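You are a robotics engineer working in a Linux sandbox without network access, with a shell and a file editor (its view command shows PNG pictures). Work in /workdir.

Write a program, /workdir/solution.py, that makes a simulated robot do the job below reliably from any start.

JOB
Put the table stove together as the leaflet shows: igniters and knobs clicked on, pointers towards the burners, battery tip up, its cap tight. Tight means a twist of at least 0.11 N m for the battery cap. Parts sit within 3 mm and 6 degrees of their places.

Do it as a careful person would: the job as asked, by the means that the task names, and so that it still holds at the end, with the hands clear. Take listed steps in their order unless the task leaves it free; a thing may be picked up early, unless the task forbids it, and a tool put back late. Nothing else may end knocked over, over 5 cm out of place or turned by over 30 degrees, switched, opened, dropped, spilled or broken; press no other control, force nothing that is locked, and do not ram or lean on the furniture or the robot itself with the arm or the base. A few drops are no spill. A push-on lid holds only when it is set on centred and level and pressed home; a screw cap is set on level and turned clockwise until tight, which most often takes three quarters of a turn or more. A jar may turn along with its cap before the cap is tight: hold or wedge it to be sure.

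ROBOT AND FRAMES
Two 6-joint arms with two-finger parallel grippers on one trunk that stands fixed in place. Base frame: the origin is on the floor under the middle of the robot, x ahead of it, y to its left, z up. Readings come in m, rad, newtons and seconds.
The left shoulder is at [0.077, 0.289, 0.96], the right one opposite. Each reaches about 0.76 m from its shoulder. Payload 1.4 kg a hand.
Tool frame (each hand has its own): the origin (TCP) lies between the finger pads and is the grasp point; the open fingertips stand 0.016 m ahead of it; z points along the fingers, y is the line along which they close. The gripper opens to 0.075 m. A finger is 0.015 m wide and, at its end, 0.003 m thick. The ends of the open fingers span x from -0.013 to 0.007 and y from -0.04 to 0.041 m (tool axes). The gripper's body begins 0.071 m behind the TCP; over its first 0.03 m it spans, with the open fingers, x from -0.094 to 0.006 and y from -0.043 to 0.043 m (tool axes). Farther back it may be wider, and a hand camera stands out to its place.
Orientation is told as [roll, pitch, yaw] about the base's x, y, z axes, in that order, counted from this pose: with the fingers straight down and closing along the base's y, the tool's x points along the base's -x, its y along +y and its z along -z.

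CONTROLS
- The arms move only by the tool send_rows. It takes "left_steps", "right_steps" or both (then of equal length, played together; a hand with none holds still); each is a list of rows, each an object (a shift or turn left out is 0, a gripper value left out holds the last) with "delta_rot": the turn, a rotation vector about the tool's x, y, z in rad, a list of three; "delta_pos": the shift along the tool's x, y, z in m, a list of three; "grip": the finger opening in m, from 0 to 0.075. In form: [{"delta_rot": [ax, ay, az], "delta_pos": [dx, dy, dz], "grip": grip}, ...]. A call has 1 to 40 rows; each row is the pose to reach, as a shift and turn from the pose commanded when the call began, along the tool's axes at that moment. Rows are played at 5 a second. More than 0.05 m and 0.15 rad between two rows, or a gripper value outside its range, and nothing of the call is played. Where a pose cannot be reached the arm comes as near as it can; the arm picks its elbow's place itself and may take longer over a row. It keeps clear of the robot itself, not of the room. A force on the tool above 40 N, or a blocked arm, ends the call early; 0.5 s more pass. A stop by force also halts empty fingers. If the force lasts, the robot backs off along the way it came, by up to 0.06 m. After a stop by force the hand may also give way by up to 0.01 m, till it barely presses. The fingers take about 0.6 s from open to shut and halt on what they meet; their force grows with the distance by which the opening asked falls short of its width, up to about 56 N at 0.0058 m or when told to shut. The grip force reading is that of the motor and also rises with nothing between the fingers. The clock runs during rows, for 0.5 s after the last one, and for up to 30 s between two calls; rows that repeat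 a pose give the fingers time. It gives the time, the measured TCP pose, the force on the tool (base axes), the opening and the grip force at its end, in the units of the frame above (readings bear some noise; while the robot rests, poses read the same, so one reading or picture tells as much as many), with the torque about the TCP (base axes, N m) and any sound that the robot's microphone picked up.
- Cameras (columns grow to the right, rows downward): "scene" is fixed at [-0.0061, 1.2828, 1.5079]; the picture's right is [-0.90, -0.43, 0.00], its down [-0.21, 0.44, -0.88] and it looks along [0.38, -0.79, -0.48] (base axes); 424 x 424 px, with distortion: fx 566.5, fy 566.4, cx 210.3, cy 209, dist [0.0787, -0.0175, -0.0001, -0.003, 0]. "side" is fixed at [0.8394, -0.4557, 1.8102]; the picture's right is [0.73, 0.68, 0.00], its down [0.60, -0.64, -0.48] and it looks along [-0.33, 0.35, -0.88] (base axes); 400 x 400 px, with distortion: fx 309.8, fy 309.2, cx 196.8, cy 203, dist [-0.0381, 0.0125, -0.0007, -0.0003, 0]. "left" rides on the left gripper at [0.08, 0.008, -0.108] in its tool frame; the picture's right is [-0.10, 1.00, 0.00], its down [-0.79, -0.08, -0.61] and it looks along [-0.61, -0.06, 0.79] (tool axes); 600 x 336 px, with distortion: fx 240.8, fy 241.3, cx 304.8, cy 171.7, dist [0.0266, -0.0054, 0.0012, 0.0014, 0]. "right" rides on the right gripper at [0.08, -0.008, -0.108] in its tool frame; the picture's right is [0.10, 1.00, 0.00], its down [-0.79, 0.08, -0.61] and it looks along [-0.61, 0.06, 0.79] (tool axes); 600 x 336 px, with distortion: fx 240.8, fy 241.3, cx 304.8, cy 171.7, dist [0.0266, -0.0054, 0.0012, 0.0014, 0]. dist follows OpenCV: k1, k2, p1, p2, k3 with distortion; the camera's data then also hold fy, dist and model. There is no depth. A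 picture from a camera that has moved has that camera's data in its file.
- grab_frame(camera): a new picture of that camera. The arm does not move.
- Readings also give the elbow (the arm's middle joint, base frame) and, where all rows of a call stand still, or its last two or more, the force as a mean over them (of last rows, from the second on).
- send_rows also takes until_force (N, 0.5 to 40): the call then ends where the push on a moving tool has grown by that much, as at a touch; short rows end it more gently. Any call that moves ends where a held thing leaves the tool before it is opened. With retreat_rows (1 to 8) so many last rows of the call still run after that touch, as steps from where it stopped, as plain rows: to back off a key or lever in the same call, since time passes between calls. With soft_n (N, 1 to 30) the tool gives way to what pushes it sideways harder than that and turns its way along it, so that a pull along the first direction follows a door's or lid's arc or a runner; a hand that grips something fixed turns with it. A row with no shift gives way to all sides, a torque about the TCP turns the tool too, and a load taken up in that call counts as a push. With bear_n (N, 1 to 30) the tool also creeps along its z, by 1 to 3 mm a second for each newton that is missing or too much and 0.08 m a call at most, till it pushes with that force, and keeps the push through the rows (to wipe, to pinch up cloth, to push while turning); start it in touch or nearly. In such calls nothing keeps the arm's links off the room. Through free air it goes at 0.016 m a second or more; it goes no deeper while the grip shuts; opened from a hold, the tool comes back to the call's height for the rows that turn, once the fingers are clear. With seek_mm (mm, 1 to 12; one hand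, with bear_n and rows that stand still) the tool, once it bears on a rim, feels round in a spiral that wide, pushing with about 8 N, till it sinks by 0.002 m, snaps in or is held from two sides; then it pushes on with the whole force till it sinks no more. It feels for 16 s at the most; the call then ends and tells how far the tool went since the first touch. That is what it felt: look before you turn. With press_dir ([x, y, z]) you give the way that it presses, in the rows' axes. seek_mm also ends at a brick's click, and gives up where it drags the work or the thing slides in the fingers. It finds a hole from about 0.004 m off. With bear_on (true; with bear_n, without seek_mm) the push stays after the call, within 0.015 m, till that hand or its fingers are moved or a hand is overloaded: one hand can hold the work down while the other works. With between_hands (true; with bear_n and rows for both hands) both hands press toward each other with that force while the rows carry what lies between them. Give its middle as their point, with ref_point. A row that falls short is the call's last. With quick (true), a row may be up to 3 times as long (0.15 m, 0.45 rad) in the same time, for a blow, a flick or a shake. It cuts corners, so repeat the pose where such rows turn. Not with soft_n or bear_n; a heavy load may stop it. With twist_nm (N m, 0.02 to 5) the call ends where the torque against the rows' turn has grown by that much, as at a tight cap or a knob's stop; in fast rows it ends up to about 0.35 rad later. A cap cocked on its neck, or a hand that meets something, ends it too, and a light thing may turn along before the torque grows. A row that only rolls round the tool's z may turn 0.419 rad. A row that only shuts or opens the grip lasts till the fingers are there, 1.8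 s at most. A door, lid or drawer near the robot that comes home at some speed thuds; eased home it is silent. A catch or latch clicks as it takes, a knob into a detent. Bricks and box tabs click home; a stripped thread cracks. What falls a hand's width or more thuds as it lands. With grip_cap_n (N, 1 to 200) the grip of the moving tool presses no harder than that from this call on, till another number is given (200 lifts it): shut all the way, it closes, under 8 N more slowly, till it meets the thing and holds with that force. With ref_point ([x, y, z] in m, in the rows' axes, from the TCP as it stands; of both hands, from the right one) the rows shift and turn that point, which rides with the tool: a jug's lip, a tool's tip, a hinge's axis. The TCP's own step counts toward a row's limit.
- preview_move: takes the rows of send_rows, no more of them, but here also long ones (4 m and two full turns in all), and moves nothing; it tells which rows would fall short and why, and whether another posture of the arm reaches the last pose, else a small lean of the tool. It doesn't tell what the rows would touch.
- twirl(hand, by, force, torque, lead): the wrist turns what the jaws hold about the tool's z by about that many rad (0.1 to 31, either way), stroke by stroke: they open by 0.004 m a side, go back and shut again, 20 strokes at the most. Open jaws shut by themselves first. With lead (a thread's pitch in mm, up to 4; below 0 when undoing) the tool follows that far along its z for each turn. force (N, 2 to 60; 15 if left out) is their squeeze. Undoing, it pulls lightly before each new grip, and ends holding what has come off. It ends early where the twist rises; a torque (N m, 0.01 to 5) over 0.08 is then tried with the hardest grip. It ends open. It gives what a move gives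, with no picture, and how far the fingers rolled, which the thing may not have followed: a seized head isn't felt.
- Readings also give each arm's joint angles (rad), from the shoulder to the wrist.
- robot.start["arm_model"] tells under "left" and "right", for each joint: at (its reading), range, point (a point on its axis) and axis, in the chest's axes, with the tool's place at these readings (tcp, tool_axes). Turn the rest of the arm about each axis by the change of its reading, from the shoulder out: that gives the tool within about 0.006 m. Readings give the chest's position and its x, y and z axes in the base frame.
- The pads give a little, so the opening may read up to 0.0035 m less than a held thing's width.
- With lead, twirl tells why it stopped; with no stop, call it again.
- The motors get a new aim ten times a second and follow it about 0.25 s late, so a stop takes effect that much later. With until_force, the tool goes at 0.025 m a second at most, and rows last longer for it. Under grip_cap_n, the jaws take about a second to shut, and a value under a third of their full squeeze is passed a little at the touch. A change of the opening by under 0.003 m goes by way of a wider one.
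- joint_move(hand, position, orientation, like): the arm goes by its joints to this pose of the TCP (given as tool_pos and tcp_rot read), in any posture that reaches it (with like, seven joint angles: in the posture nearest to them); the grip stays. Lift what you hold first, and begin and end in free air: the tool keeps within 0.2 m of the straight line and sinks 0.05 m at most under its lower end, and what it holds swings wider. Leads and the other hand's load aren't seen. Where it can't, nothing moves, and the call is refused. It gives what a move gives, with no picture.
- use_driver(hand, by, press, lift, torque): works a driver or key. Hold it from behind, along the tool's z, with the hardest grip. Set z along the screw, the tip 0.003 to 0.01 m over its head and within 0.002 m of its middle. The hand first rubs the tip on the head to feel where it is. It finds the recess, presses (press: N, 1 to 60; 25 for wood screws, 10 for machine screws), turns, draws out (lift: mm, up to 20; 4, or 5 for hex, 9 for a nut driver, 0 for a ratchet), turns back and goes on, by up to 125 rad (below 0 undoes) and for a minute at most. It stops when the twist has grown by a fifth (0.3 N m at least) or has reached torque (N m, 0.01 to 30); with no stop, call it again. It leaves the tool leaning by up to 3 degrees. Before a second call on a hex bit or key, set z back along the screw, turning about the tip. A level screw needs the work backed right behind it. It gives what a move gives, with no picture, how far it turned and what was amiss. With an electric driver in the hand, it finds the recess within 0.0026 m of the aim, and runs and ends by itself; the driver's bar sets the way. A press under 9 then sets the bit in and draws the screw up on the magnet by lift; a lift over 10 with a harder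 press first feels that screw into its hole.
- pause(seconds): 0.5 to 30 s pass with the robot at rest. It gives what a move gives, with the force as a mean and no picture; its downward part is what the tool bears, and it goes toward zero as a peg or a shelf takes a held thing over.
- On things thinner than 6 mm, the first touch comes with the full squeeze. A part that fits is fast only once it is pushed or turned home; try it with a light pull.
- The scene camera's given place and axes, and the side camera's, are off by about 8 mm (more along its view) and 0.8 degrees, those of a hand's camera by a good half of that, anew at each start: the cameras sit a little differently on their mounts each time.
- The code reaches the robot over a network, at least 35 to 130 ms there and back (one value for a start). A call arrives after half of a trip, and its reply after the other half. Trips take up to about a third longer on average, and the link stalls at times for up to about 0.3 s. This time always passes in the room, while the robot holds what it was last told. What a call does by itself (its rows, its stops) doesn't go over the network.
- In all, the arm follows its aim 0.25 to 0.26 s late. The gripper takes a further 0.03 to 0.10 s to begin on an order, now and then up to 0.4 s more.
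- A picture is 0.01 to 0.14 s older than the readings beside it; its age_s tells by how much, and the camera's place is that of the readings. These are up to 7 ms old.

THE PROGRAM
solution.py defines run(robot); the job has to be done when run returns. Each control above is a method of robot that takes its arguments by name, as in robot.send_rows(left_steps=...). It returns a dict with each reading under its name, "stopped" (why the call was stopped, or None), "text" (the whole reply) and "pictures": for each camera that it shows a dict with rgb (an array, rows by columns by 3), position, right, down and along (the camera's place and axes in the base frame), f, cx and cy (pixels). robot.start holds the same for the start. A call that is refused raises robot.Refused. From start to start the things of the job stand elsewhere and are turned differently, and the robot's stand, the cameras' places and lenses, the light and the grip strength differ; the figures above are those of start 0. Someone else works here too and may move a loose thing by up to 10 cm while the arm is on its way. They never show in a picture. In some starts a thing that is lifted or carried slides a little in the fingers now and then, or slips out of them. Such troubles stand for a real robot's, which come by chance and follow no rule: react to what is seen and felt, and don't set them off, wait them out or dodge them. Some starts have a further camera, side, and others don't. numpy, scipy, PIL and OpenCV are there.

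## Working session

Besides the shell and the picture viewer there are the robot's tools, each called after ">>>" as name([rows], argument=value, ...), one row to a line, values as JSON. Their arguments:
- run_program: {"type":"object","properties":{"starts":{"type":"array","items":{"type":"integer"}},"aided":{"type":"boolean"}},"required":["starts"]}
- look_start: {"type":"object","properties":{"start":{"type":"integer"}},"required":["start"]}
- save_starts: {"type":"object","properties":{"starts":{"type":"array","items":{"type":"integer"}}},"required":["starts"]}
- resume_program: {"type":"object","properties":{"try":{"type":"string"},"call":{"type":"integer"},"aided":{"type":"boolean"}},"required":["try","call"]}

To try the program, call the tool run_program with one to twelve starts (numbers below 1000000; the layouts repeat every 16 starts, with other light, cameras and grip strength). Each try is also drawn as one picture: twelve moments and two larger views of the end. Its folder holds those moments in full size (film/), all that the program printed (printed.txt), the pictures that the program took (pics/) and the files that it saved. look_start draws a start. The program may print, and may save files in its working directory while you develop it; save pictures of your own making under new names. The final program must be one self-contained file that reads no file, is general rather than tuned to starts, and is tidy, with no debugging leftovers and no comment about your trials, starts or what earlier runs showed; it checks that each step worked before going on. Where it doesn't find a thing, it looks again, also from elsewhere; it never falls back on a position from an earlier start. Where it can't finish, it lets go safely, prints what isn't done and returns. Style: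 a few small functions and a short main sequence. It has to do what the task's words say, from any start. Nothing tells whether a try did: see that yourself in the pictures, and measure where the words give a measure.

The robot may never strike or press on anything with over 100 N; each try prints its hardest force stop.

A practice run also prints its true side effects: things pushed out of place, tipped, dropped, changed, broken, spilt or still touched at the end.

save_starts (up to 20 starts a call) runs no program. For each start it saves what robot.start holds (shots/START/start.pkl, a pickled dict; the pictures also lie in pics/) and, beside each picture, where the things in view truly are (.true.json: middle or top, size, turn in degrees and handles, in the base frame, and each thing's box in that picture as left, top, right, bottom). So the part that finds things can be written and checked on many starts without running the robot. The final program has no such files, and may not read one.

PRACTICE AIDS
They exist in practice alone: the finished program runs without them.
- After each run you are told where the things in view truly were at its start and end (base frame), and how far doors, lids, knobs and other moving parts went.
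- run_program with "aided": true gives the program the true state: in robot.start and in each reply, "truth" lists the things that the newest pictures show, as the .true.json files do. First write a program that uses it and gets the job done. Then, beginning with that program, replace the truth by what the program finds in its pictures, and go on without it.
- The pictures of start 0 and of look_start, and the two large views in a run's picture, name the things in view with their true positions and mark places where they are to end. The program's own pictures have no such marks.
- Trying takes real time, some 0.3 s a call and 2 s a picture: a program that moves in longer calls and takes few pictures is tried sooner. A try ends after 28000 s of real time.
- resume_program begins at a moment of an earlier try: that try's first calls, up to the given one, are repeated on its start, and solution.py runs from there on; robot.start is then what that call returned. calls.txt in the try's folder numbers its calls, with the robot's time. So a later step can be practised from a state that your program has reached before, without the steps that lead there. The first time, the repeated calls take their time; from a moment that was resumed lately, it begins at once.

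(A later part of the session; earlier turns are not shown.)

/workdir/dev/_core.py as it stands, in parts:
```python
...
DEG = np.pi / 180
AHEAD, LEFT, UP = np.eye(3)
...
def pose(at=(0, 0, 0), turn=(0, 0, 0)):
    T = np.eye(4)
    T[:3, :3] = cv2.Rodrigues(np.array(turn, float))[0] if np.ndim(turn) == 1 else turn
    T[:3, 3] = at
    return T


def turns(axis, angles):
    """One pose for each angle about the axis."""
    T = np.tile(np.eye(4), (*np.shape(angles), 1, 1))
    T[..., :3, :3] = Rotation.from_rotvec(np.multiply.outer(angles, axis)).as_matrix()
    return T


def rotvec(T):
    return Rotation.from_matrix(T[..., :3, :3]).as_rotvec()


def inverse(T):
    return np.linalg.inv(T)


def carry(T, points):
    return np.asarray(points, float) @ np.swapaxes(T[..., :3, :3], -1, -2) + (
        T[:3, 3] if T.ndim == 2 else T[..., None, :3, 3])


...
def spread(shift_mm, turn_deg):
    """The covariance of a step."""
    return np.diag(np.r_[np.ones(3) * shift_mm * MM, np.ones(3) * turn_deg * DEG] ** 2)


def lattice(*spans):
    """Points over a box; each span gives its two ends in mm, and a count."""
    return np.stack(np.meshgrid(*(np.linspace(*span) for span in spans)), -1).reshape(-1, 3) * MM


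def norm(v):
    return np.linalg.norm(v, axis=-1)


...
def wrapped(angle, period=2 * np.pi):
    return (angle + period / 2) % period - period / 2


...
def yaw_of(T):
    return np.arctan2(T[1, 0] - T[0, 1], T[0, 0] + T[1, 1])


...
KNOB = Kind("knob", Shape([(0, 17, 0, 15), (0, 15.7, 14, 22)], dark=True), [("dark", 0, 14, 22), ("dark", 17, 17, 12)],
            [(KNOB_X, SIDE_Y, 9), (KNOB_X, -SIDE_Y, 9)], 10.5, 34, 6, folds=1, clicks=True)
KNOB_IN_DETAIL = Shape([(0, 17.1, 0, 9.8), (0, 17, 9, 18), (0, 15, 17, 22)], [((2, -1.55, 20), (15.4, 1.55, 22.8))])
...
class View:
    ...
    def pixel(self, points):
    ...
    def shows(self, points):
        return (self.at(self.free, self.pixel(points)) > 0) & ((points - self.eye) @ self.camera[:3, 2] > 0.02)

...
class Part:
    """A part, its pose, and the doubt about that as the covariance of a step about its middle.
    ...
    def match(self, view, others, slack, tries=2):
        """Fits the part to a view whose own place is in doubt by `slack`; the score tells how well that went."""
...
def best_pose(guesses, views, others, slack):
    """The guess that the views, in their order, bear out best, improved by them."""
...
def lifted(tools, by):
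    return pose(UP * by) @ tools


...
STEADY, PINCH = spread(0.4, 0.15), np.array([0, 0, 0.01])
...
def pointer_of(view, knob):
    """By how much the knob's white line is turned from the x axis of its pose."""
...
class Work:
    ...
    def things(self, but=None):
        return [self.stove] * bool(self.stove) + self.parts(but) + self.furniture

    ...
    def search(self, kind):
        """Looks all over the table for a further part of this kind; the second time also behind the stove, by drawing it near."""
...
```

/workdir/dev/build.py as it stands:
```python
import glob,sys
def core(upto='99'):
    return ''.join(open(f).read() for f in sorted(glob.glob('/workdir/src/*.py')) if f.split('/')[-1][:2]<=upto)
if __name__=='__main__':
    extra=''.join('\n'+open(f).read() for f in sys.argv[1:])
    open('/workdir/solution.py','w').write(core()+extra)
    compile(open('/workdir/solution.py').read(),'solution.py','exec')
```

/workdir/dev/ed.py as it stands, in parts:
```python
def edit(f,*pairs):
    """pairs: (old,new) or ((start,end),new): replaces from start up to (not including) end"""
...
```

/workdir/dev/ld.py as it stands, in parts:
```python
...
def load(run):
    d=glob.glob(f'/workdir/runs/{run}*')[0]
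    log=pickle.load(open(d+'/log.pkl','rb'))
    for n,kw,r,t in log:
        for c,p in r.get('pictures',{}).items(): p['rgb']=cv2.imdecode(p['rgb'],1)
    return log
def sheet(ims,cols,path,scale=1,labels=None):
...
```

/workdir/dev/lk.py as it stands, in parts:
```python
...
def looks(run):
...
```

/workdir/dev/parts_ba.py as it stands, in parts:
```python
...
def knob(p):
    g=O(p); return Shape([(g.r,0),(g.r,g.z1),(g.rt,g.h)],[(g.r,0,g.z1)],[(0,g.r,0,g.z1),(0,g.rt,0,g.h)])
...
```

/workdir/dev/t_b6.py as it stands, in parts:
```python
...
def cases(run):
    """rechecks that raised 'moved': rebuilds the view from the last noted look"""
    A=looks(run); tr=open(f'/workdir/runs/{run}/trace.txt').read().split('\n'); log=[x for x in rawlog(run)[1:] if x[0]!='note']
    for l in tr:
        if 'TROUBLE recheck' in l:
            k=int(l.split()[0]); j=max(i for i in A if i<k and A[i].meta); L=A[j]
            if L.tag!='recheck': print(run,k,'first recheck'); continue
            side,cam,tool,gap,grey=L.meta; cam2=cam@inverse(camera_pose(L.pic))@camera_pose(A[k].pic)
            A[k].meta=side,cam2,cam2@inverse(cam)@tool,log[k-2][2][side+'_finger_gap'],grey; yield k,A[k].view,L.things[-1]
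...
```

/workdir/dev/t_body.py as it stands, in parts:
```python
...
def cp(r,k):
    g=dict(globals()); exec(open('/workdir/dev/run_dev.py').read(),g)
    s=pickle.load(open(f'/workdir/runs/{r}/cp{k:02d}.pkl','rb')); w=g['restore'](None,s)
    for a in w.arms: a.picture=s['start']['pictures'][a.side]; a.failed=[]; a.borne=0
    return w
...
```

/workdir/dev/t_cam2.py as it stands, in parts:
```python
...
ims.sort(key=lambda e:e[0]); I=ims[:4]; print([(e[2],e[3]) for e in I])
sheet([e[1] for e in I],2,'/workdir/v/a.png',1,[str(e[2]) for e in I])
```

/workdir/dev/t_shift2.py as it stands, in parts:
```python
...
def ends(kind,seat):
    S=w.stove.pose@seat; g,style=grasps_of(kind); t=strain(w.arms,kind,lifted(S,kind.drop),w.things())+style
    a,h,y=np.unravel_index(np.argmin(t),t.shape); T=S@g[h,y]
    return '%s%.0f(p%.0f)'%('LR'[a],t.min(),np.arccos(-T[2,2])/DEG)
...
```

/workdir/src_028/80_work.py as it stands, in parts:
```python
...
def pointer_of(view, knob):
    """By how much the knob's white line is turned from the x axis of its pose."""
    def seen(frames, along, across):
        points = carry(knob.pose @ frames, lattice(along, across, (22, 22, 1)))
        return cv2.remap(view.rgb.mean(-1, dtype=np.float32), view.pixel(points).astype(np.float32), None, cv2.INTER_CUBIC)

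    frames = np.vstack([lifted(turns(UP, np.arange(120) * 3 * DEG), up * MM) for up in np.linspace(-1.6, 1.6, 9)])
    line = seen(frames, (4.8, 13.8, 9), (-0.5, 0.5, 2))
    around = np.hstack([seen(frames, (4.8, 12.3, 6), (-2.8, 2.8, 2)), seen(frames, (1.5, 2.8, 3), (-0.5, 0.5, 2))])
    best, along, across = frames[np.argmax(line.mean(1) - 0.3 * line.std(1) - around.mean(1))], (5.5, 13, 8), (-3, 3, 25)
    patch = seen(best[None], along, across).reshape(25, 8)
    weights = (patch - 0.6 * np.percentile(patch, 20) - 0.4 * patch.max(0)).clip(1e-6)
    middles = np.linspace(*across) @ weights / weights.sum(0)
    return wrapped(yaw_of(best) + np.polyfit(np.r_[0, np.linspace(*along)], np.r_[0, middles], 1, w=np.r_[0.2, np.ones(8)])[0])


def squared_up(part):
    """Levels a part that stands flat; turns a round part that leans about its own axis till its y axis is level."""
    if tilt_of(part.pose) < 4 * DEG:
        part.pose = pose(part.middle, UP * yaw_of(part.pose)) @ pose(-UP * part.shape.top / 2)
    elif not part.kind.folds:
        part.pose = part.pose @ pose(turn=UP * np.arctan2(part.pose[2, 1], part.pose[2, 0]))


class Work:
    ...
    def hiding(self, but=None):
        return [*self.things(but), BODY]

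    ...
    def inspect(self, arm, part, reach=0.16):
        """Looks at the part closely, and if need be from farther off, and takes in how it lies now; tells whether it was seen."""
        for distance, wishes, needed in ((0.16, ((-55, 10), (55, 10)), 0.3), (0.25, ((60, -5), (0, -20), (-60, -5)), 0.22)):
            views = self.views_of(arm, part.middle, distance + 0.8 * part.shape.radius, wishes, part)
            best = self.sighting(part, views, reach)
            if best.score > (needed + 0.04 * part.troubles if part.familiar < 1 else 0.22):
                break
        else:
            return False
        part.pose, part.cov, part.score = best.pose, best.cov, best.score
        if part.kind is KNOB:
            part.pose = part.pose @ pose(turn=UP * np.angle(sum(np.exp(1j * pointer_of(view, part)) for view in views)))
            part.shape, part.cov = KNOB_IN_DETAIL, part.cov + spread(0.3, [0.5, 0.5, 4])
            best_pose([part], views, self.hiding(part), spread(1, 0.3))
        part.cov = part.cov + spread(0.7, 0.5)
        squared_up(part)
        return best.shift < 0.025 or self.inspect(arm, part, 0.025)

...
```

View /workdir/runs/028_start1198/film.png

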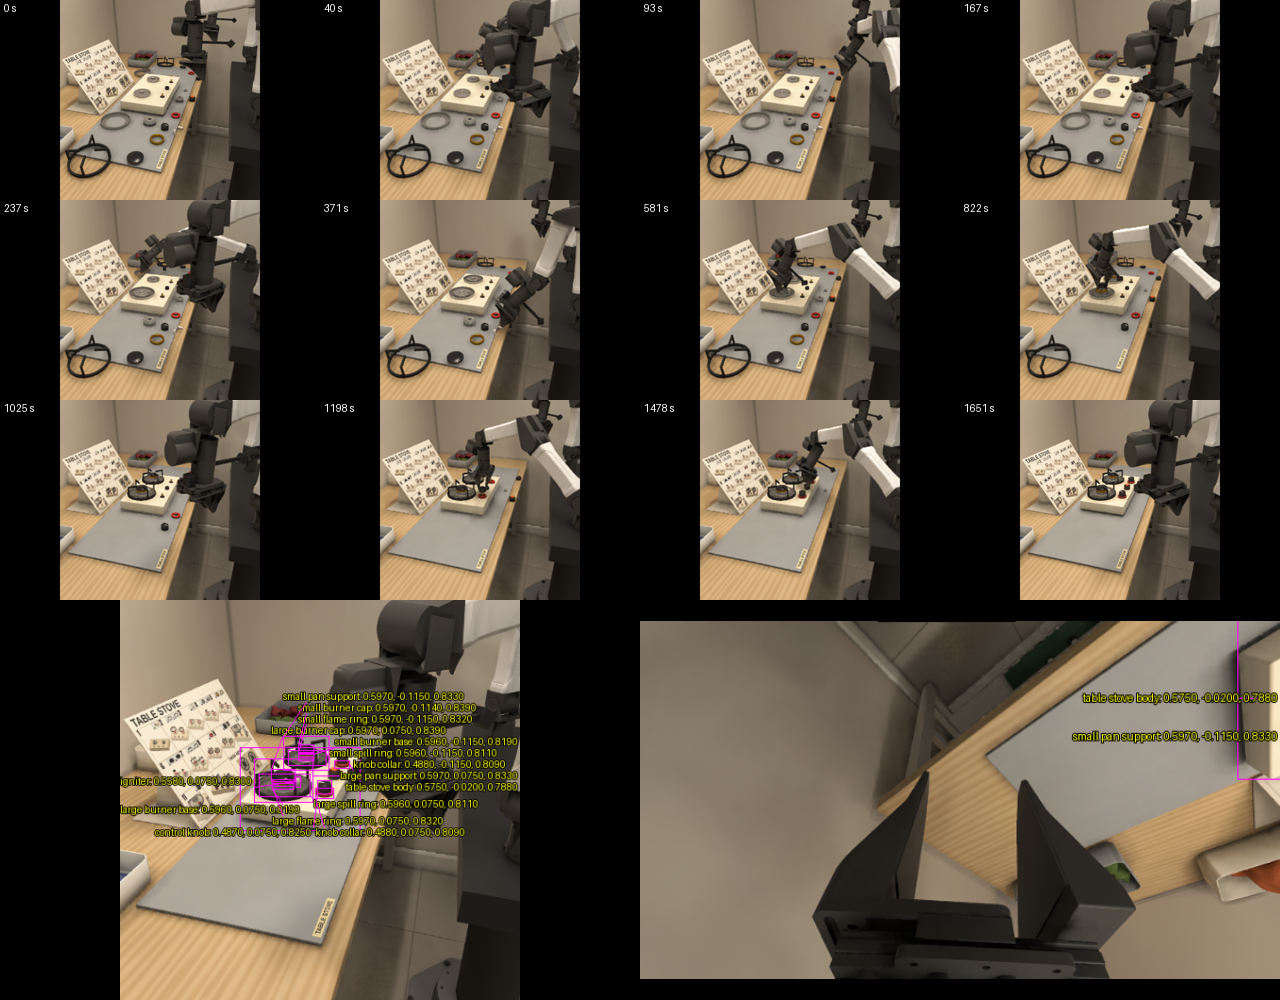

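```bash
cd /workdir; for r in 028_start1195 027_start1163 027_start1179; do echo "# $r"; grep -E 'refind' runs/$r/trace.txt | cut -c1-90; sed -n '/== 14 /,/== 16 /p' runs/$r/trace.txt | grep -E '==|picked|load|push|sits|bear' | cut -c1-125 | grep -vE 'at -?[0-9]{2,3}\.[0-9] |at \S+ -?[0-9]{2,3}\.'; done
```

```text
# 028_start1195
128  refind -83.5 1.9 yaw -8.8 from origin -83.5 1.9 -8.8
870 == 14 knob cpu 223
881  picked right z 748.9 pitch -25 gap 32.3
883   load 0.67 sur 1.1 step 0.6 -0.1 0.3 at -3.7 1.5 36.2 tilt 0.9 gap 32.3 yaw 1.2
886   load 0.67 sur 1.1 step 0.6 -0.1 0.4 at -1.5 1.3 28.1 tilt 0.3 gap 32.3 yaw 0.2
888   load 0.59 sur 1.1 step 0.6 -0.1 0.3 at -0.0 -0.5 14.0 tilt 0.3 gap 32.3 yaw -0.5
891   send {'bear_n': 3} t1974 F 4.1 2.7 7.7 Mz -0.05   []
892   load 0.57 sur 1.1 step 0.6 -0.1 0.4 at 3.5 -0.1 11.2 tilt 0.8 gap 32.3 yaw 0.2
894   send {'bear_n': 8, 'seek_mm': 5} t1993 F 3.5 -0.3 9.7 Mz 0.06   went -1.8 -0.5 0.4
895   load 0.61 sur 1.4 step 0.6 -0.2 0.5 at 5.1 0.4 12.3 tilt 9.4 gap 32.3 yaw 0.5
897   load 0.66 sur 1.4 step 0.6 -0.2 0.5 at 6.9 0.9 25.7 tilt 9.7 gap 32.3 yaw 0.4
900   load 0.64 sur 1.3 step 0.7 -0.2 0.4 at -1.5 -0.6 28.0 tilt 0.3 gap 32.3 yaw 0.3
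905   load 0.61 sur 1.3 step 0.7 -0.1 0.4 at -0.7 -0.2 15.5 tilt 0.1 gap 32.3 yaw -0.3
908   send {'bear_n': 3} t2020 F 1.1 0.8 6.5 Mz -0.02   []
909   load 0.57 sur 1.3 step 0.7 -0.2 0.4 at 3.8 0.2 11.0 tilt 0.8 gap 32.3 yaw 0.2
911   send {'bear_n': 8, 'seek_mm': 5} t2038 F 1.5 0.6 9.7 Mz 0.03   went -2.3 -0.4 0.3
912   load 0.55 sur 1.7 step 0.7 -0.2 0.6 at 4.7 0.5 12.0 tilt 8.7 gap 32.3 yaw 0.8
914   load 0.62 sur 1.7 step 0.7 -0.2 0.6 at 5.1 0.6 20.1 tilt 8.5 gap 32.3 yaw 0.8
916   load 0.59 sur 1.7 step 0.7 -0.2 0.5 at 2.1 0.3 30.1 tilt 0.5 gap 32.3 yaw -0.2
920   load 0.56 sur 1.7 step 0.7 -0.2 0.5 at 0.6 0.6 16.4 tilt 0.4 gap 32.3 yaw -0.1
923   send {'bear_n': 3} t2059 F 1.6 1.5 6.5 Mz -0.13  snap []
924   load 0.59 sur 1.5 step 0.6 -0.1 0.5 at 0.2 -0.0 0.0 tilt 0.7 gap 32.3 yaw 0.4
927  sits True
927 == 15 knob cpu 235
941  picked left z 748.4 pitch -5 gap 32.3
977  picked right z 750.0 pitch -45 gap 32.8
979   load 0.60 sur 0.4 step -0.1 0.1 0.0 at 2.0 -4.4 40.4 tilt 0.5 gap 32.8 yaw 0.5
981   load 0.60 sur 0.4 step -0.1 -0.0 0.0 at 0.0 1.5 34.3 tilt 0.3 gap 32.8 yaw 0.3
985   load 0.59 sur 0.4 step -0.1 0.0 0.0 at 0.5 0.3 16.8 tilt 0.2 gap 32.8 yaw -0.0
988   send {'bear_n': 3} t2208 F 0.7 1.4 5.2 Mz -0.10  snap []
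989   load 0.46 sur 1.0 step 0.2 0.2 0.5 at 1.0 0.4 0.4 tilt 0.4 gap 32.8 yaw 0.2
992  sits True
992 == 16 battery cpu 252
# 027_start1163
130  refind -81.8 5.2 yaw -10.9 from origin -81.8 5.2 -10.9
1416 == 14 knob cpu 1038
1435  picked right z 749.3 pitch -28 gap 31.9
1437   load 0.58 sur 0.9 step 0.4 0.1 0.2 at -4.7 1.6 32.5 tilt 1.9 gap 31.9 yaw 1.7
1440   load 0.57 sur 0.9 step 0.4 0.0 0.2 at -1.4 0.6 25.4 tilt 0.2 gap 31.9 yaw -0.1
1445   load 0.55 sur 1.0 step 0.4 0.1 0.2 at 0.9 0.3 19.7 tilt 0.2 gap 31.9 yaw -0.0
1447   load 0.49 sur 0.7 step 0.2 0.1 0.1 at 0.3 0.5 14.2 tilt 0.4 gap 31.9 yaw -0.3
1450   send {'bear_n': 3} t3615 F -2.5 -0.2 6.0 Mz -0.14  snap []
1451   load 0.54 sur 1.1 step 0.3 0.1 0.2 at 0.1 -0.6 0.1 tilt 1.1 gap 31.9 yaw 0.5
1454  sits True
1454 == 15 knob cpu 1049
1471  picked left z 748.6 pitch -5 gap 32.9
1495  picked right z 748.7 pitch -45 gap 32.5
1497   load 0.53 sur 0.5 step 0.1 0.1 0.3 at -2.3 0.4 44.9 tilt 0.6 gap 32.5 yaw 0.8
1499   load 0.53 sur 0.5 step 0.1 0.2 0.3 at -4.0 -1.4 27.5 tilt 0.7 gap 32.5 yaw -0.0
1504   load 0.54 sur 0.5 step 0.1 0.2 0.3 at 2.0 1.6 20.3 tilt 0.7 gap 32.5 yaw 0.3
1509   load 0.54 sur 0.5 step 0.1 0.2 0.4 at -0.2 0.1 18.5 tilt 0.4 gap 32.5 yaw 0.3
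1514   load 0.54 sur 0.5 step 0.1 0.2 0.3 at -0.1 0.1 17.4 tilt 0.3 gap 32.5 yaw 0.0
1517   send {'bear_n': 3} t3785 F 4.8 3.5 7.5 Mz -0.12  snap []
1518   load 0.38 sur 1.3 step 0.3 0.3 0.7 at 1.3 0.9 0.5 tilt 0.7 gap 32.5 yaw 0.1
1521  sits True
1521 == 16 battery cpu 1072
# 027_start1179
129  refind -76.9 2.1 yaw -7.3 from origin -76.9 2.1 -7.3
715 == 14 knob cpu 177
731  picked right z 748.8 pitch -30 gap 32.0
733   load 0.57 sur 0.9 step 0.1 0.1 0.2 at -3.1 -0.2 35.7 tilt 2.4 gap 32.0 yaw 0.4
736   load 0.54 sur 0.7 step 0.1 0.1 0.2 at -2.8 1.9 32.1 tilt 0.5 gap 32.0 yaw 0.1
739   load 0.53 sur 0.8 step 0.2 0.1 0.2 at 0.7 0.3 17.5 tilt 0.3 gap 32.0 yaw 0.4
742   send {'bear_n': 3} t1679 F -3.3 -1.1 1.5 Mz -0.06   []
743   load 0.52 sur 0.9 step -0.1 0.2 0.2 at -0.3 -0.4 2.0 tilt 1.3 gap 32.0 yaw 0.0
744   push -0.0 -0.0 -8.0 F -10.2 -3.3 4.7 moved -0.2 1.0 -3.5 snap
747  sits True
747 == 15 knob cpu 186
765  picked left z 753.0 pitch -50 gap 32.6
767   load 0.52 sur 0.8 step 0.2 -0.2 0.6 at -1.1 5.2 27.8 tilt 1.8 gap 32.6 yaw 0.8
769   load 0.53 sur 0.8 step 0.1 -0.2 0.6 at -2.5 1.4 27.2 tilt 0.9 gap 32.6 yaw 0.2
774   load 0.54 sur 0.8 step 0.1 -0.1 0.6 at -0.5 0.3 12.2 tilt 0.4 gap 32.6 yaw 0.3
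779   load 0.55 sur 0.8 step 0.1 -0.2 0.6 at -1.0 0.4 15.3 tilt 0.5 gap 32.6 yaw 0.2
782   send {'bear_n': 3} t1781 F 1.2 0.3 5.5 Mz 0.08   []
783   load 0.48 sur 0.8 step -0.0 -0.1 0.6 at 9.7 -4.9 11.7 tilt 3.1 gap 32.6 yaw -0.5
787   load 0.52 sur 0.8 step 0.1 -0.2 0.6 at 1.8 0.8 27.2 tilt 0.2 gap 32.6 yaw 0.3
792   load 0.53 sur 0.8 step 0.1 -0.2 0.6 at -0.5 1.3 14.0 tilt 0.4 gap 32.6 yaw 0.0
795   send {'bear_n': 3} t1806 F 2.1 -0.8 4.2 Mz 0.12   []
796   load 0.52 sur 0.8 step 0.1 -0.1 0.6 at 8.0 -4.3 11.6 tilt 2.7 gap 32.6 yaw -0.2
800   load 0.51 sur 0.8 step 0.1 -0.2 0.6 at 2.5 0.6 34.2 tilt 0.5 gap 32.6 yaw 0.3
805   load 0.54 sur 0.7 step 0.1 -0.2 0.6 at -0.6 1.2 10.3 tilt 0.2 gap 32.6 yaw -0.2
810   load 0.55 sur 0.8 step 0.1 -0.2 0.6 at -0.9 0.8 12.0 tilt 0.2 gap 32.6 yaw -0.3
812   load 0.54 sur 0.8 step 0.1 -0.2 0.6 at -0.4 0.7 15.4 tilt 0.3 gap 32.6 yaw 0.3
815   send {'bear_n': 3} t1846 F 2.1 -1.0 4.4 Mz 0.09   []
816   load 0.52 sur 0.8 step 0.1 -0.1 0.6 at 8.0 -3.3 11.4 tilt 2.6 gap 32.6 yaw -0.4
818   load 0.53 sur 0.8 step -0.0 -0.2 0.6 at 9.9 -4.2 27.7 tilt 3.0 gap 32.6 yaw -0.4
820   load 0.53 sur 0.8 step 0.1 -0.2 0.6 at 0.7 -0.9 31.0 tilt 0.4 gap 32.6 yaw -0.0
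825   load 0.54 sur 0.8 step 0.1 -0.2 0.6 at 1.2 0.2 17.9 tilt 0.7 gap 32.6 yaw -0.3
828   send {'bear_n': 3} t1870 F 1.0 -0.8 7.2 Mz 0.14  snap []
829   load 0.48 sur 1.1 step 0.2 -0.3 1.0 at -0.0 -0.9 0.5 tilt 1.4 gap 32.6 yaw -0.3
832  sits True
832 == 16 battery cpu 204
```

```bash
cd /workdir; sed -n '/== 15 /,/== 16 /p' runs/028_start1195/trace.txt | grep -E 'inspect|plan|picked|recheck'; sed -n '/== 15 /,/== 16 /p' runs/027_start1163/trace.txt | grep -E 'inspect|plan|picked'; cd dev; cat > t_kn.py <<'E'
from t_body import *
import re
ims=[];lab=[]
for run in sys.argv[1:]:
    A=looks(run); tr=open(f'/workdir/runs/{run}/trace.txt').read(); seg=tr[tr.index('== 14 '):tr.index('== 16 ')]
    for m in re.finditer(r'(\d+)  inspect True',seg):
        k=int(m[1]); ks=[j for j in A if j<=k][-2:]; nxt=min(j for j in A if j>k and A[j].tag=='recheck'); T=A[nxt].things[-1][1]
        p=Part(KNOB,T,spread(1,1)); o=[]
        for j in ks+[nxt]:
            v=A[j].view; d=v.eye-p.middle; o.append('%d: %.1f (dist %.0f elev %.0f az %.0f)'%(j,pointer_of(v,p)/DEG,norm(d)*1e3,np.arcsin(d[2]/norm(d))/DEG,wrapped(np.arctan2(d[1],d[0])-yaw_of(T))/DEG))
            if len(sys.argv)<4:
                pts=carry(T,lattice((-22,22,200),(-22,22,200),(22,22,1))); ims.append(cv2.remap(v.rgb,v.pixel(pts).astype(np.float32).reshape(200,200,2),None,cv2.INTER_CUBIC)); lab.append(j)
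        print(run[-4:],*o,sep=' | ')
if ims: sheet(ims,9,'/workdir/v/a.png',1,lab)
E
python t_kn.py 028_start1195 027_start1163
```

```text
927   plan left 10.0 False
932  inspect True 0.46 moved -3.5 7.3 0.3 at 503.4 143.8 749.8 tilt 4
932   plan left 10.1 False
935   recheck 0.53 sur 1.8 step -1.1 0.9 -0.6 
937   recheck 0.50 sur 1.0 step 0.1 -0.1 -0.7 
939   recheck 0.49 sur 0.8 step 0.1 0.0 -0.4 
941  picked left z 748.4 pitch -5 gap 32.3
959   plan right 4.8 True
964  inspect True 0.49 moved 8.9 -0.8 -1.4 at 451.6 217.4 750.3 tilt 0
964   plan right 4.9 True
967   recheck 0.50 sur 1.5 step -1.2 0.7 -0.2 
969   recheck 0.49 sur 0.7 step -0.2 0.3 -0.2 
974   recheck 0.52 sur 0.6 step -0.1 0.2 0.2 
977  picked right z 750.0 pitch -45 gap 32.8
1454   plan left 10.6 False
1459  inspect True 0.47 moved -3.3 11.7 -0.4 at 503.3 149.4 747.6 tilt 0
1459   plan left 10.5 False
1471  picked left z 748.6 pitch -5 gap 32.9
1480   plan right 5.2 True
1485  inspect True 0.50 moved -0.1 1.1 -0.3 at 437.4 162.8 748.4 tilt 0
1485   plan right 5.3 True
1495  picked right z 748.7 pitch -45 gap 32.5
1195 | 872: 0.4 (dist 170 elev 60 az -158) | 874: -0.1 (dist 174 elev 57 az -12) | 877: 0.2 (dist 166 elev 40 az -10)
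1195 | 930: 1.1 (dist 205 elev 61 az -158) | 932: -0.8 (dist 171 elev 62 az -4) | 935: -3.0 (dist 163 elev 60 az -23)
1195 | 962: -3.6 (dist 179 elev 27 az 19) | 964: -3.7 (dist 175 elev 26 az 48) | 967: -2.3 (dist 157 elev 21 az 48)
1163 | 1419: 0.8 (dist 168 elev 59 az -163) | 1421: 0.3 (dist 172 elev 58 az -6) | 1424: -0.1 (dist 164 elev 37 az -10)
1163 | 1457: 1.4 (dist 162 elev 46 az -153) | 1459: -0.1 (dist 210 elev 67 az -43) | 1462: 94.3 (dist 159 elev 55 az -2)
1163 | 1483: -4.1 (dist 173 elev 38 az 15) | 1485: -1.7 (dist 172 elev 35 az 60) | 1488: -3.9 (dist 158 elev 22 az 49)
```

View /workdir/v/a.png

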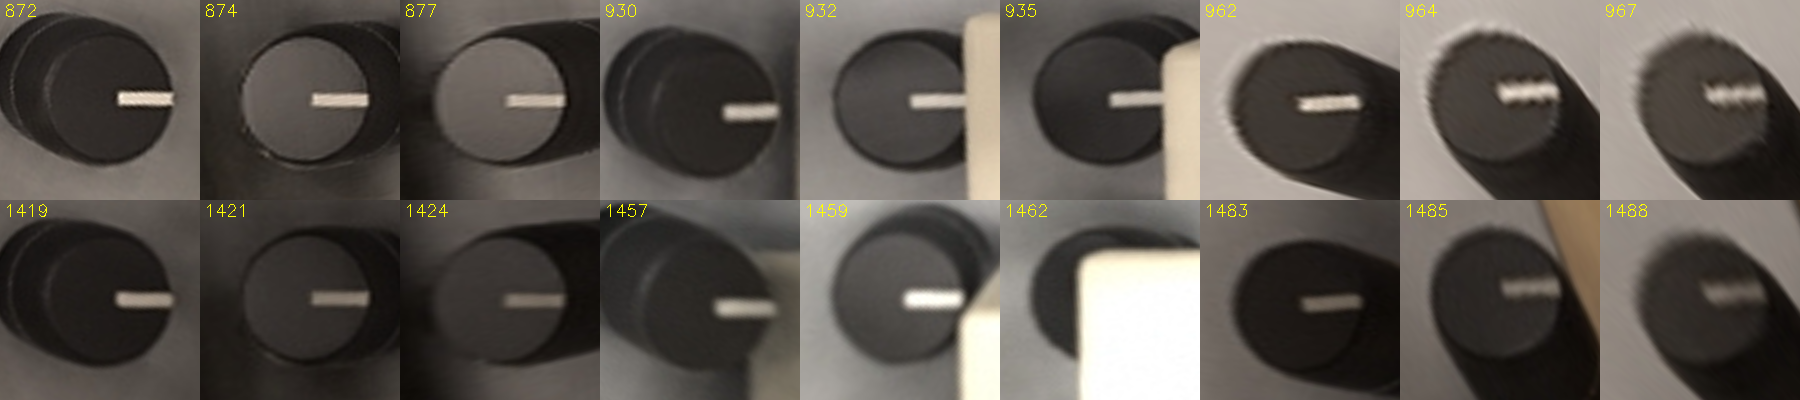

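```bash
cd /workdir; python - <<'E'
import sys; sys.path.insert(0,'dev')
from ed import edit
edit('src/80_work.py',("""            part.pose = part.pose @ pose(turn=UP * np.angle(sum(np.exp(1j * pointer_of(view, part)) for view in views)))
            part.shape, part.cov = KNOB_IN_DETAIL, part.cov + spread(0.3, [0.5, 0.5, 4])
            best_pose([part], views, self.hiding(part), spread(1, 0.3))
""","""            turn_to_pointer(part, views)
            part.shape, part.cov = KNOB_IN_DETAIL, np.diag(np.diag(part.cov) * [1, 1, 1, 1, 1, 0]) + spread(0.3, 0.5)
            best_pose([part], views, self.hiding(part), spread(1, 0.3))
            turn_to_pointer(part, views)
"""),
("""def squared_up(part):""","""def turn_to_pointer(knob, views):
    knob.pose = knob.pose @ pose(turn=UP * np.angle(sum(np.exp(1j * pointer_of(view, knob)) for view in views)))


def squared_up(part):"""))
E
cd dev; cat > t_kn2.py <<'E'
from t_body import *
import re
for run in sys.argv[1:]:
    A=looks(run); tr=open(f'/workdir/runs/{run}/trace.txt').read(); seg=tr[tr.index('== 14 '):tr.index('== 16 ')]; w=cp(run,14)
    for m in re.finditer(r'(\d+)  picked',seg):
        k=int(m[1]); ki=max(int(x) for x in re.findall(r'(\d+)  inspect True',seg) if int(x)<k); ks=[j for j in A if j<=ki][-2:]
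        rc=[j for j in A if ki<j<k and A[j].tag=='recheck']; T=A[rc[-1]].things[-1][1]; H=inverse(A[rc[-1]].meta[2])@T
        ld=list(itertools.takewhile(lambda j:A[j].tag=='load',[j for j in A if j>k])); drift=[rotvec(inverse(H)@inverse(A[j].meta[2])@A[j].things[-1][1])[2]/DEG for j in ld]
        V=[A[j].view for j in ks]; p=min((q for q in w.loose if q.kind is KNOB),key=lambda q:norm(q.middle-T[:3,3])); p.pose=A[rc[0]].things[-1][1]@pose(turn=UP*1.); p.cov=spread(1,1); p.shape=KNOB.shape
        w.views_of=lambda *a:V; w.inspect(None,p); old=[pointer_of(v,Part(KNOB,T,None))/DEG for v in V]
        d=V[0].eye-p.middle
        print(run[-4:],k,'elev %.0f'%(np.arcsin(d[2]/norm(d))/DEG),'ptr',np.round(old,1),'new-old %.1f'%(wrapped(yaw_of(p.pose)-yaw_of(T))/DEG),'yaw sd %.1f'%(p.cov[5,5]**.5/DEG),'load drift',np.round(drift[:1]+drift[-2:],1),flush=True)
E
python t_kn2.py 028_start1195 027_start1163 027_start1179 028_start1198 028_start1190 > /tmp/k1 2>&1 & sleep 4; python t_kn2.py 028_start1199 028_start1189 028_start1205 028_start1188 027_start1178; wait; cat /tmp/k1
```

```text
1199 496 elev 59 ptr [-0.4 -6.1] new-old -0.9 yaw sd 0.7 load drift [-1.4 -0.4 -0.6]
1199 524 elev 42 ptr [ 7.  -5.8] new-old 0.2 yaw sd 0.7 load drift [-0.1 -0.1 -0.1]
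1199 555 elev 57 ptr [0.2 3.1] new-old 0.8 yaw sd 0.7 load drift [0.3 0.5 0.1]
1189 855 elev 59 ptr [-0.   1.5] new-old 0.1 yaw sd 0.7 load drift [ 0.2  0.1 -0. ]
1189 886 elev 57 ptr [59.4 27.4] new-old 0.3 yaw sd 0.7 load drift [0.2 0.2 0.5]
1205 952 elev 61 ptr [-4.6  0.8] new-old -0.3 yaw sd 0.7 load drift [-0.4 -0.2 -0.1]
1205 981 elev 63 ptr [-0.  -1.5] new-old -0.5 yaw sd 0.7 load drift [0.4 0.5 0.6]
1188 539 elev 58 ptr [-0.2 -1.9] new-old -0.3 yaw sd 0.7 load drift [-0.4 -0.5 -0.4]
1188 568 elev 58 ptr [-20.3  -1.1] new-old 0.0 yaw sd 0.7 load drift [0.4 0.7 0.2]
1178 606 elev 59 ptr [ 1.2 -0.8] new-old 0.7 yaw sd 0.7 load drift [0.3 0.2 0.2]
1178 630 elev 74 ptr [-2.2  2. ] new-old -0.1 yaw sd 0.7 load drift [ 0.6 -0.1 -0. ]
1178 663 elev 58 ptr [0.3 1.7] new-old 0.9 yaw sd 0.7 load drift [-0.1  0.1  0. ]
1195 881 elev 60 ptr [0.4 0. ] new-old 0.9 yaw sd 0.7 load drift [-0.1 -0.1 -0.1]
1195 941 elev 61 ptr [ 3.1 -0.3] new-old -0.7 yaw sd 0.7 load drift [-0.5  0.6 -0.1]
1195 977 elev 27 ptr [-3.2 -3.5] new-old -2.9 yaw sd 0.7 load drift [-0.2 -0.1 -0.1]
1163 1435 elev 59 ptr [0.9 0.4] new-old 1.2 yaw sd 0.7 load drift [-0.4 -0.6 -0.5]
1163 1471 elev 46 ptr [1.4 0.2] new-old 0.3 yaw sd 0.7 load drift [ 0.1 -0.1  0. ]
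1163 1495 elev 37 ptr [-4.5 -1.7] new-old -2.0 yaw sd 0.7 load drift [-0.3 -0.3 -0.5]
1179 731 elev 58 ptr [0.2 0.7] new-old 1.0 yaw sd 0.7 load drift [-0.7 -0.5 -0.5]
1179 765 elev 58 ptr [-0.7 -0.7] new-old -0.1 yaw sd 0.7 load drift [-0.  -0.1  0.2]
1198 532 elev 58 ptr [ 0.1 -0.3] new-old -0.4 yaw sd 0.7 load drift [0.5 0.5 0.5]
1198 563 elev 57 ptr [-1.2 -0.2] new-old -0.1 yaw sd 0.7 load drift [0.3 0.3 0.3]
1190 526 elev 58 ptr [0.1 0.5] new-old -0.1 yaw sd 0.7 load drift [0.3 0.2 0. ]
1190 554 elev 57 ptr [5.1 3.6] new-old 3.3 yaw sd 0.7 load drift [0.3 0.4 0.2]
```

```bash
cd /workdir/dev; cat > t_kn3.py <<'E'
from t_body import *
import re
def centred(v,T,others=()):
    p=Part(KNOB,T,spread(1.5,.1)); f=p.match(v,others,STEADY); p.pose=pose(f.step[:3])@T; return pointer_of(v,p)/DEG,f.support
for run in sys.argv[1:]:
    A=looks(run); tr=open(f'/workdir/runs/{run}/trace.txt').read(); seg=tr[tr.index('== 14 '):tr.index('== 16 ')]; w=cp(run,16); k16=int(re.search(r'(\d+) == 15',tr)[1]); ends=[]
    for p in w.fitted[-2:]:
        o=[]; kk=int(re.search(r'(\d+) == 16',tr)[1])
        for j in [j for j in A if j>kk and A[j].meta and A[j].tag is None][-60:]:
            T=min((T for n,T in A[j].things if n=='knob'),key=lambda T:norm(T[:3,3]-p.pose[:3,3]),default=None)
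            if T is None: continue
            cam=A[j].meta[1]; d=cam[:3,3]-T[:3,3]
            if norm(d)<.3 and d[2]/norm(d)>.55:
                v=A[j].view
                if v.shows(carry(T,lattice((-18,18,3),(-18,18,3),(22,22,1)))).all():
                    a,s=centred(v,T)
                    if s>.35: o.append(a)
        ends.append('%.1f (%d, sd %.1f)'%(np.median(o),len(o),1.48*np.median(abs(o-np.median(o)))) if o else '-')
    out=[]
    for part in (seg[:seg.index('== 15')],seg[seg.index('== 15'):]):
        k=int(re.findall(r'(\d+)  picked',part)[-1]); ki=max(int(x) for x in re.findall(r'(\d+)  inspect True',seg) if int(x)<k); ks=[j for j in A if j<=ki][-2:]
        rc=[j for j in A if ki<j<k and A[j].tag=='recheck']; T=A[rc[-1]].things[-1][1]
        out.append(np.round([centred(A[j].view,T)[0] for j in ks+rc],1))
    print(run[-4:],'end',ends[0],'before',out[0],'| end',ends[1],'before',out[1],flush=True)
E
python t_kn3.py 028_start1195 027_start1163 027_start1179 028_start1198 028_start1190 027_start1180 > /tmp/k1 2>&1 & sleep 4; python t_kn3.py 028_start1199 028_start1189 028_start1205 028_start1188 027_start1178 028_start1204 027_start1171; wait; cat /tmp/k1
```

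```text
1199 end 0.4 (8, sd 0.1) before [-0.2 -1.1 -0.6 -0.1  0.5] | end -0.2 (10, sd 0.2) before [0.4 1.4 1.3 3.1 1.4]
1189 end - before [-0.5  1.1 -0.8 -1.7 -1.2] | end - before [2.2 1.  0.9 0.7]
1205 end 0.2 (1, sd 0.0) before [0.3 0.4 1.  0.1 0.7] | end -0.5 (1, sd 0.0) before [0.5 0.1 1.1 1.8]
1188 end 0.0 (3, sd 0.6) before [ 0.6 -0.2  0.8  1.9  0.2] | end -0.9 (12, sd 0.2) before [-0.2 -1.4 -0.3 -1.1  0. ]
1178 end - before [1.5 1.1 0.1 0.3 0.6 0.7] | end 1.2 (1, sd 0.0) before [0.1 1.2 1.3 2. ]
1204 end - before [ 0.3 -0.2  1.   0.2  1. ] | end - before [-0.3  0.  -0.7 -0.2  0.4]
1171 end -2.3 (2, sd 2.8) before [ 0.3 -0.3 -0.3 -0.4  0.7] | end - before [-1.4 -1.  -0.3 -1.7 -1.4]
1195 end 1.5 (2, sd 0.3) before [0.9 0.1 0.3 0.2] | end - before [-3.6 -3.8 -2.3 -5.5 -4.9]
1163 end - before [ 1.   0.7  0.   1.   0.  -0.6] | end - before [  -4.9   -2.1   -3.3   18.  -133. ]
1179 end 2.1 (5, sd 0.2) before [0.6 0.9 0.5 0.1 1.4] | end - before [  0.2  -0.4  -3.6 -32.1 128.5]
1198 end -0.6 (2, sd 0.1) before [-0.2 -1.1 -2.  -0.9 -2. ] | end -1.2 (9, sd 0.2) before [-0.3  0.1 -0.7 -0.9 -1.4]
1190 end - before [-0.4  0.4 -0.1 -0.9 -0.6] | end - before [4.6 2.1 1.1 0.9 0.9]
1180 end -0.1 (1, sd 0.0) before [ 0.1 -0.4 -1.1 -0.7 -0.7] | end 0.7 (1, sd 0.0) before [ 1.2  0.2  1.8 -0.   1. ]
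```

```bash
cd /workdir; python - <<'E'
import sys; sys.path.insert(0,'dev')
from ed import edit
edit('src/80_work.py',("""            turn_to_pointer(part, views)
            part.shape, part.cov = KNOB_IN_DETAIL, np.diag(np.diag(part.cov) * [1, 1, 1, 1, 1, 0]) + spread(0.3, 0.5)
            best_pose([part], views, self.hiding(part), spread(1, 0.3))
            turn_to_pointer(part, views)
""","""            part.pose = part.pose @ pose(turn=UP * np.angle(sum(np.exp(1j * pointer_of(view, part)) for view in views)))
            part.shape, part.cov = KNOB_IN_DETAIL, np.diag(np.diag(part.cov) * [1, 1, 1, 1, 1, 0]) + spread(0.3, 0.5)
            best_pose([part], views, self.hiding(part), spread(1, 0.3))
"""),
("""def turn_to_pointer(knob, views):
    knob.pose = knob.pose @ pose(turn=UP * np.angle(sum(np.exp(1j * pointer_of(view, knob)) for view in views)))


""",""),
("""        points = carry(knob.pose @ frames, lattice(along, across, (22, 22, 1)))
""","""        points = carry(centred @ frames, lattice(along, across, (22, 22, 1)))
"""),
("""    frames = np.vstack([lifted(turns(UP, np.arange(120)""","""    centred = pose(Part(KNOB, knob.pose, spread(1.5, 0.1)).match(view, [], STEADY).step[:3]) @ knob.pose
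    frames = np.vstack([lifted(turns(UP, np.arange(120)"""))
E
cd dev; python t_kn2.py 028_start1195 027_start1163 027_start1179 028_start1198 028_start1190 027_start1180 027_start1172 > /tmp/k1 2>&1 & sleep 4; python t_kn2.py 028_start1199 028_start1189 028_start1205 028_start1188 027_start1178 028_start1204 027_start1171; wait; cat /tmp/k1
```

```text
1199 496 elev 59 ptr [-0.2 -1.1] new-old -0.5 yaw sd 0.7 load drift [-1.4 -0.4 -0.6]
1199 524 elev 42 ptr [ 7.  -6.1] new-old 0.3 yaw sd 0.7 load drift [-0.1 -0.1 -0.1]
1199 555 elev 57 ptr [0.4 1.4] new-old 0.8 yaw sd 0.7 load drift [0.3 0.5 0.1]
1189 855 elev 59 ptr [-0.5  1.1] new-old 0.4 yaw sd 0.7 load drift [ 0.2  0.1 -0. ]
1189 886 elev 57 ptr [2.2 1. ] new-old 1.5 yaw sd 0.7 load drift [0.2 0.2 0.5]
1205 952 elev 61 ptr [0.3 0.4] new-old 0.4 yaw sd 0.7 load drift [-0.4 -0.2 -0.1]
1205 981 elev 63 ptr [0.5 0.1] new-old -0.4 yaw sd 0.7 load drift [0.4 0.5 0.6]
1188 539 elev 58 ptr [ 0.6 -0.2] new-old 0.4 yaw sd 0.7 load drift [-0.4 -0.5 -0.4]
1188 568 elev 58 ptr [-0.2 -1.4] new-old -0.5 yaw sd 0.7 load drift [0.4 0.7 0.2]
1178 606 elev 59 ptr [1.5 1.1] new-old 0.9 yaw sd 0.7 load drift [0.3 0.2 0.2]
1178 630 elev 74 ptr [-2.5  2.7] new-old 0.1 yaw sd 0.7 load drift [ 0.6 -0.1 -0. ]
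1178 663 elev 58 ptr [0.1 1.2] new-old 0.6 yaw sd 0.7 load drift [-0.1  0.1  0. ]
1204 511 elev 57 ptr [ 0.3 -0.2] new-old 0.4 yaw sd 0.7 load drift [-0.3 -0.3 -0.4]
1204 540 elev 59 ptr [-0.3  0. ] new-old -0.0 yaw sd 0.7 load drift [0.7 0.6 0.3]
1171 600 elev 58 ptr [ 0.3 -0.3] new-old 0.1 yaw sd 0.7 load drift [-0.  -0.2 -0.1]
1171 628 elev 57 ptr [-1.4 -1. ] new-old -0.8 yaw sd 0.7 load drift [1.2 1.  0.3]
1195 881 elev 60 ptr [0.9 0.1] new-old 0.6 yaw sd 0.7 load drift [-0.1 -0.1 -0.1]
1195 941 elev 61 ptr [-0.7 -0.3] new-old -0.2 yaw sd 0.7 load drift [-0.5  0.6 -0.1]
1195 977 elev 27 ptr [-3.6 -3.8] new-old -2.5 yaw sd 0.7 load drift [-0.2 -0.1 -0.1]
1163 1435 elev 59 ptr [1.  0.7] new-old 0.9 yaw sd 0.7 load drift [-0.4 -0.6 -0.5]
1163 1471 elev 46 ptr [1.3 0.2] new-old 0.8 yaw sd 0.7 load drift [ 0.1 -0.1  0. ]
1163 1495 elev 37 ptr [-4.9 -2.1] new-old -2.7 yaw sd 0.7 load drift [-0.3 -0.3 -0.5]
1179 731 elev 58 ptr [0.6 0.9] new-old 1.0 yaw sd 0.7 load drift [-0.7 -0.5 -0.5]
1179 765 elev 58 ptr [ 0.2 -0.4] new-old 0.1 yaw sd 0.7 load drift [-0.  -0.1  0.2]
1198 532 elev 58 ptr [-0.2 -1.1] new-old -0.7 yaw sd 0.7 load drift [0.5 0.5 0.5]
1198 563 elev 57 ptr [-0.3  0.1] new-old -0.1 yaw sd 0.7 load drift [0.3 0.3 0.3]
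1190 526 elev 58 ptr [-0.4  0.4] new-old -0.1 yaw sd 0.7 load drift [0.3 0.2 0. ]
1190 554 elev 57 ptr [4.6 2.1] new-old 3.3 yaw sd 0.7 load drift [0.3 0.4 0.2]
1180 547 elev 58 ptr [ 0.1 -0.4] new-old -0.1 yaw sd 0.7 load drift [0.2 0.2 0.7]
1180 580 elev 59 ptr [1.2 0.2] new-old 0.6 yaw sd 0.7 load drift [-0.6 -0.5 -0.4]
1172 549 elev 58 ptr [ 1.4 -0.7] new-old 0.6 yaw sd 0.7 load drift [-0.4 -0.4 -0.4]
1172 577 elev 57 ptr [0.1 0.8] new-old 0.7 yaw sd 0.7 load drift [0.8 0.8 0.8]
```

```bash
cd /workdir; diff -r src_028 src; python dev/build.py && cp -r src src_029 && grep -nE "open\(|pickle|json|truth|import " solution.py; tail -22 solution.py; cd dev; timeout 300 python t_dry.py '028_start1198:14:w.fit_part(*S[14])'; python - <<'E'
import os,pickle
g={}; exec(open('/workdir/solution.py').read(),g)
s=pickle.load(open('/workdir/runs/026_start1152/cp00.pkl','rb'))
class R:
    class Refused(Exception): pass
    start=s['start']
    def joint_move(self,**k): raise R.Refused('x')
    def send_rows(self,**k): raise R.Refused('x')
g['run'](R())
E
```

```text
diff -r src_028/80_work.py src/80_work.py
15c15
<         points = carry(knob.pose @ frames, lattice(along, across, (22, 22, 1)))
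---
>         points = carry(centred @ frames, lattice(along, across, (22, 22, 1)))
17a18
>     centred = pose(Part(KNOB, knob.pose, spread(1.5, 0.1)).match(view, [], STEADY).step[:3]) @ knob.pose
192c193
<             part.shape, part.cov = KNOB_IN_DETAIL, part.cov + spread(0.3, [0.5, 0.5, 4])
---
>             part.shape, part.cov = KNOB_IN_DETAIL, np.diag(np.diag(part.cov) * [1, 1, 1, 1, 1, 0]) + spread(0.3, 0.5)
7:import contextlib
8:import functools
9:import itertools
10:from types import SimpleNamespace
12:import cv2
13:import numpy as np
14:from scipy.linalg import block_diag
15:from scipy.spatial.transform import Rotation
    def withdraw(self):
        for arm in self.arms:
            self.park(arm)
def attempt(robot, name, step):
    try:
        step()
    except (Trouble, Lost, robot.Refused) as trouble:
        print(f"Could not {name}: {trouble}.")
        return False
    return True


def run(robot):
    work = Work(robot)
    steps = [("find the stove and its parts", work.take_stock), ("bring the stove within reach", work.draw_near),
             *((f"fit the {kind.name}", functools.partial(work.fit_part, kind, seat)) for kind in LEAFLET for seat in kind.seats),
             ("tighten the battery cap", work.tighten)]
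    while steps and attempt(robot, *steps[0]):
        del steps[0]
    if steps:
        print("Not done:", ", ".join(name for name, _ in steps))
    attempt(robot, "take the hands clear", work.withdraw)
028_start1198:14:w.fit_part(*S[14])
  calls 22 stove [0. 0.]
Could not find the stove and its parts: x.
Not done: find the stove and its parts, bring the stove within reach, fit the large spill ring, fit the small spill ring, fit the igniter, fit the igniter, fit the large burner base, fit the small burner base, fit the large flame ring, fit the small flame ring, fit the large burner cap, fit the small burner cap, fit the large pan support, fit the small pan support, fit the knob collar, fit the knob collar, fit the knob, fit the knob, fit the battery, fit the battery cap, tighten the battery cap
Could not take the hands clear: x.
```

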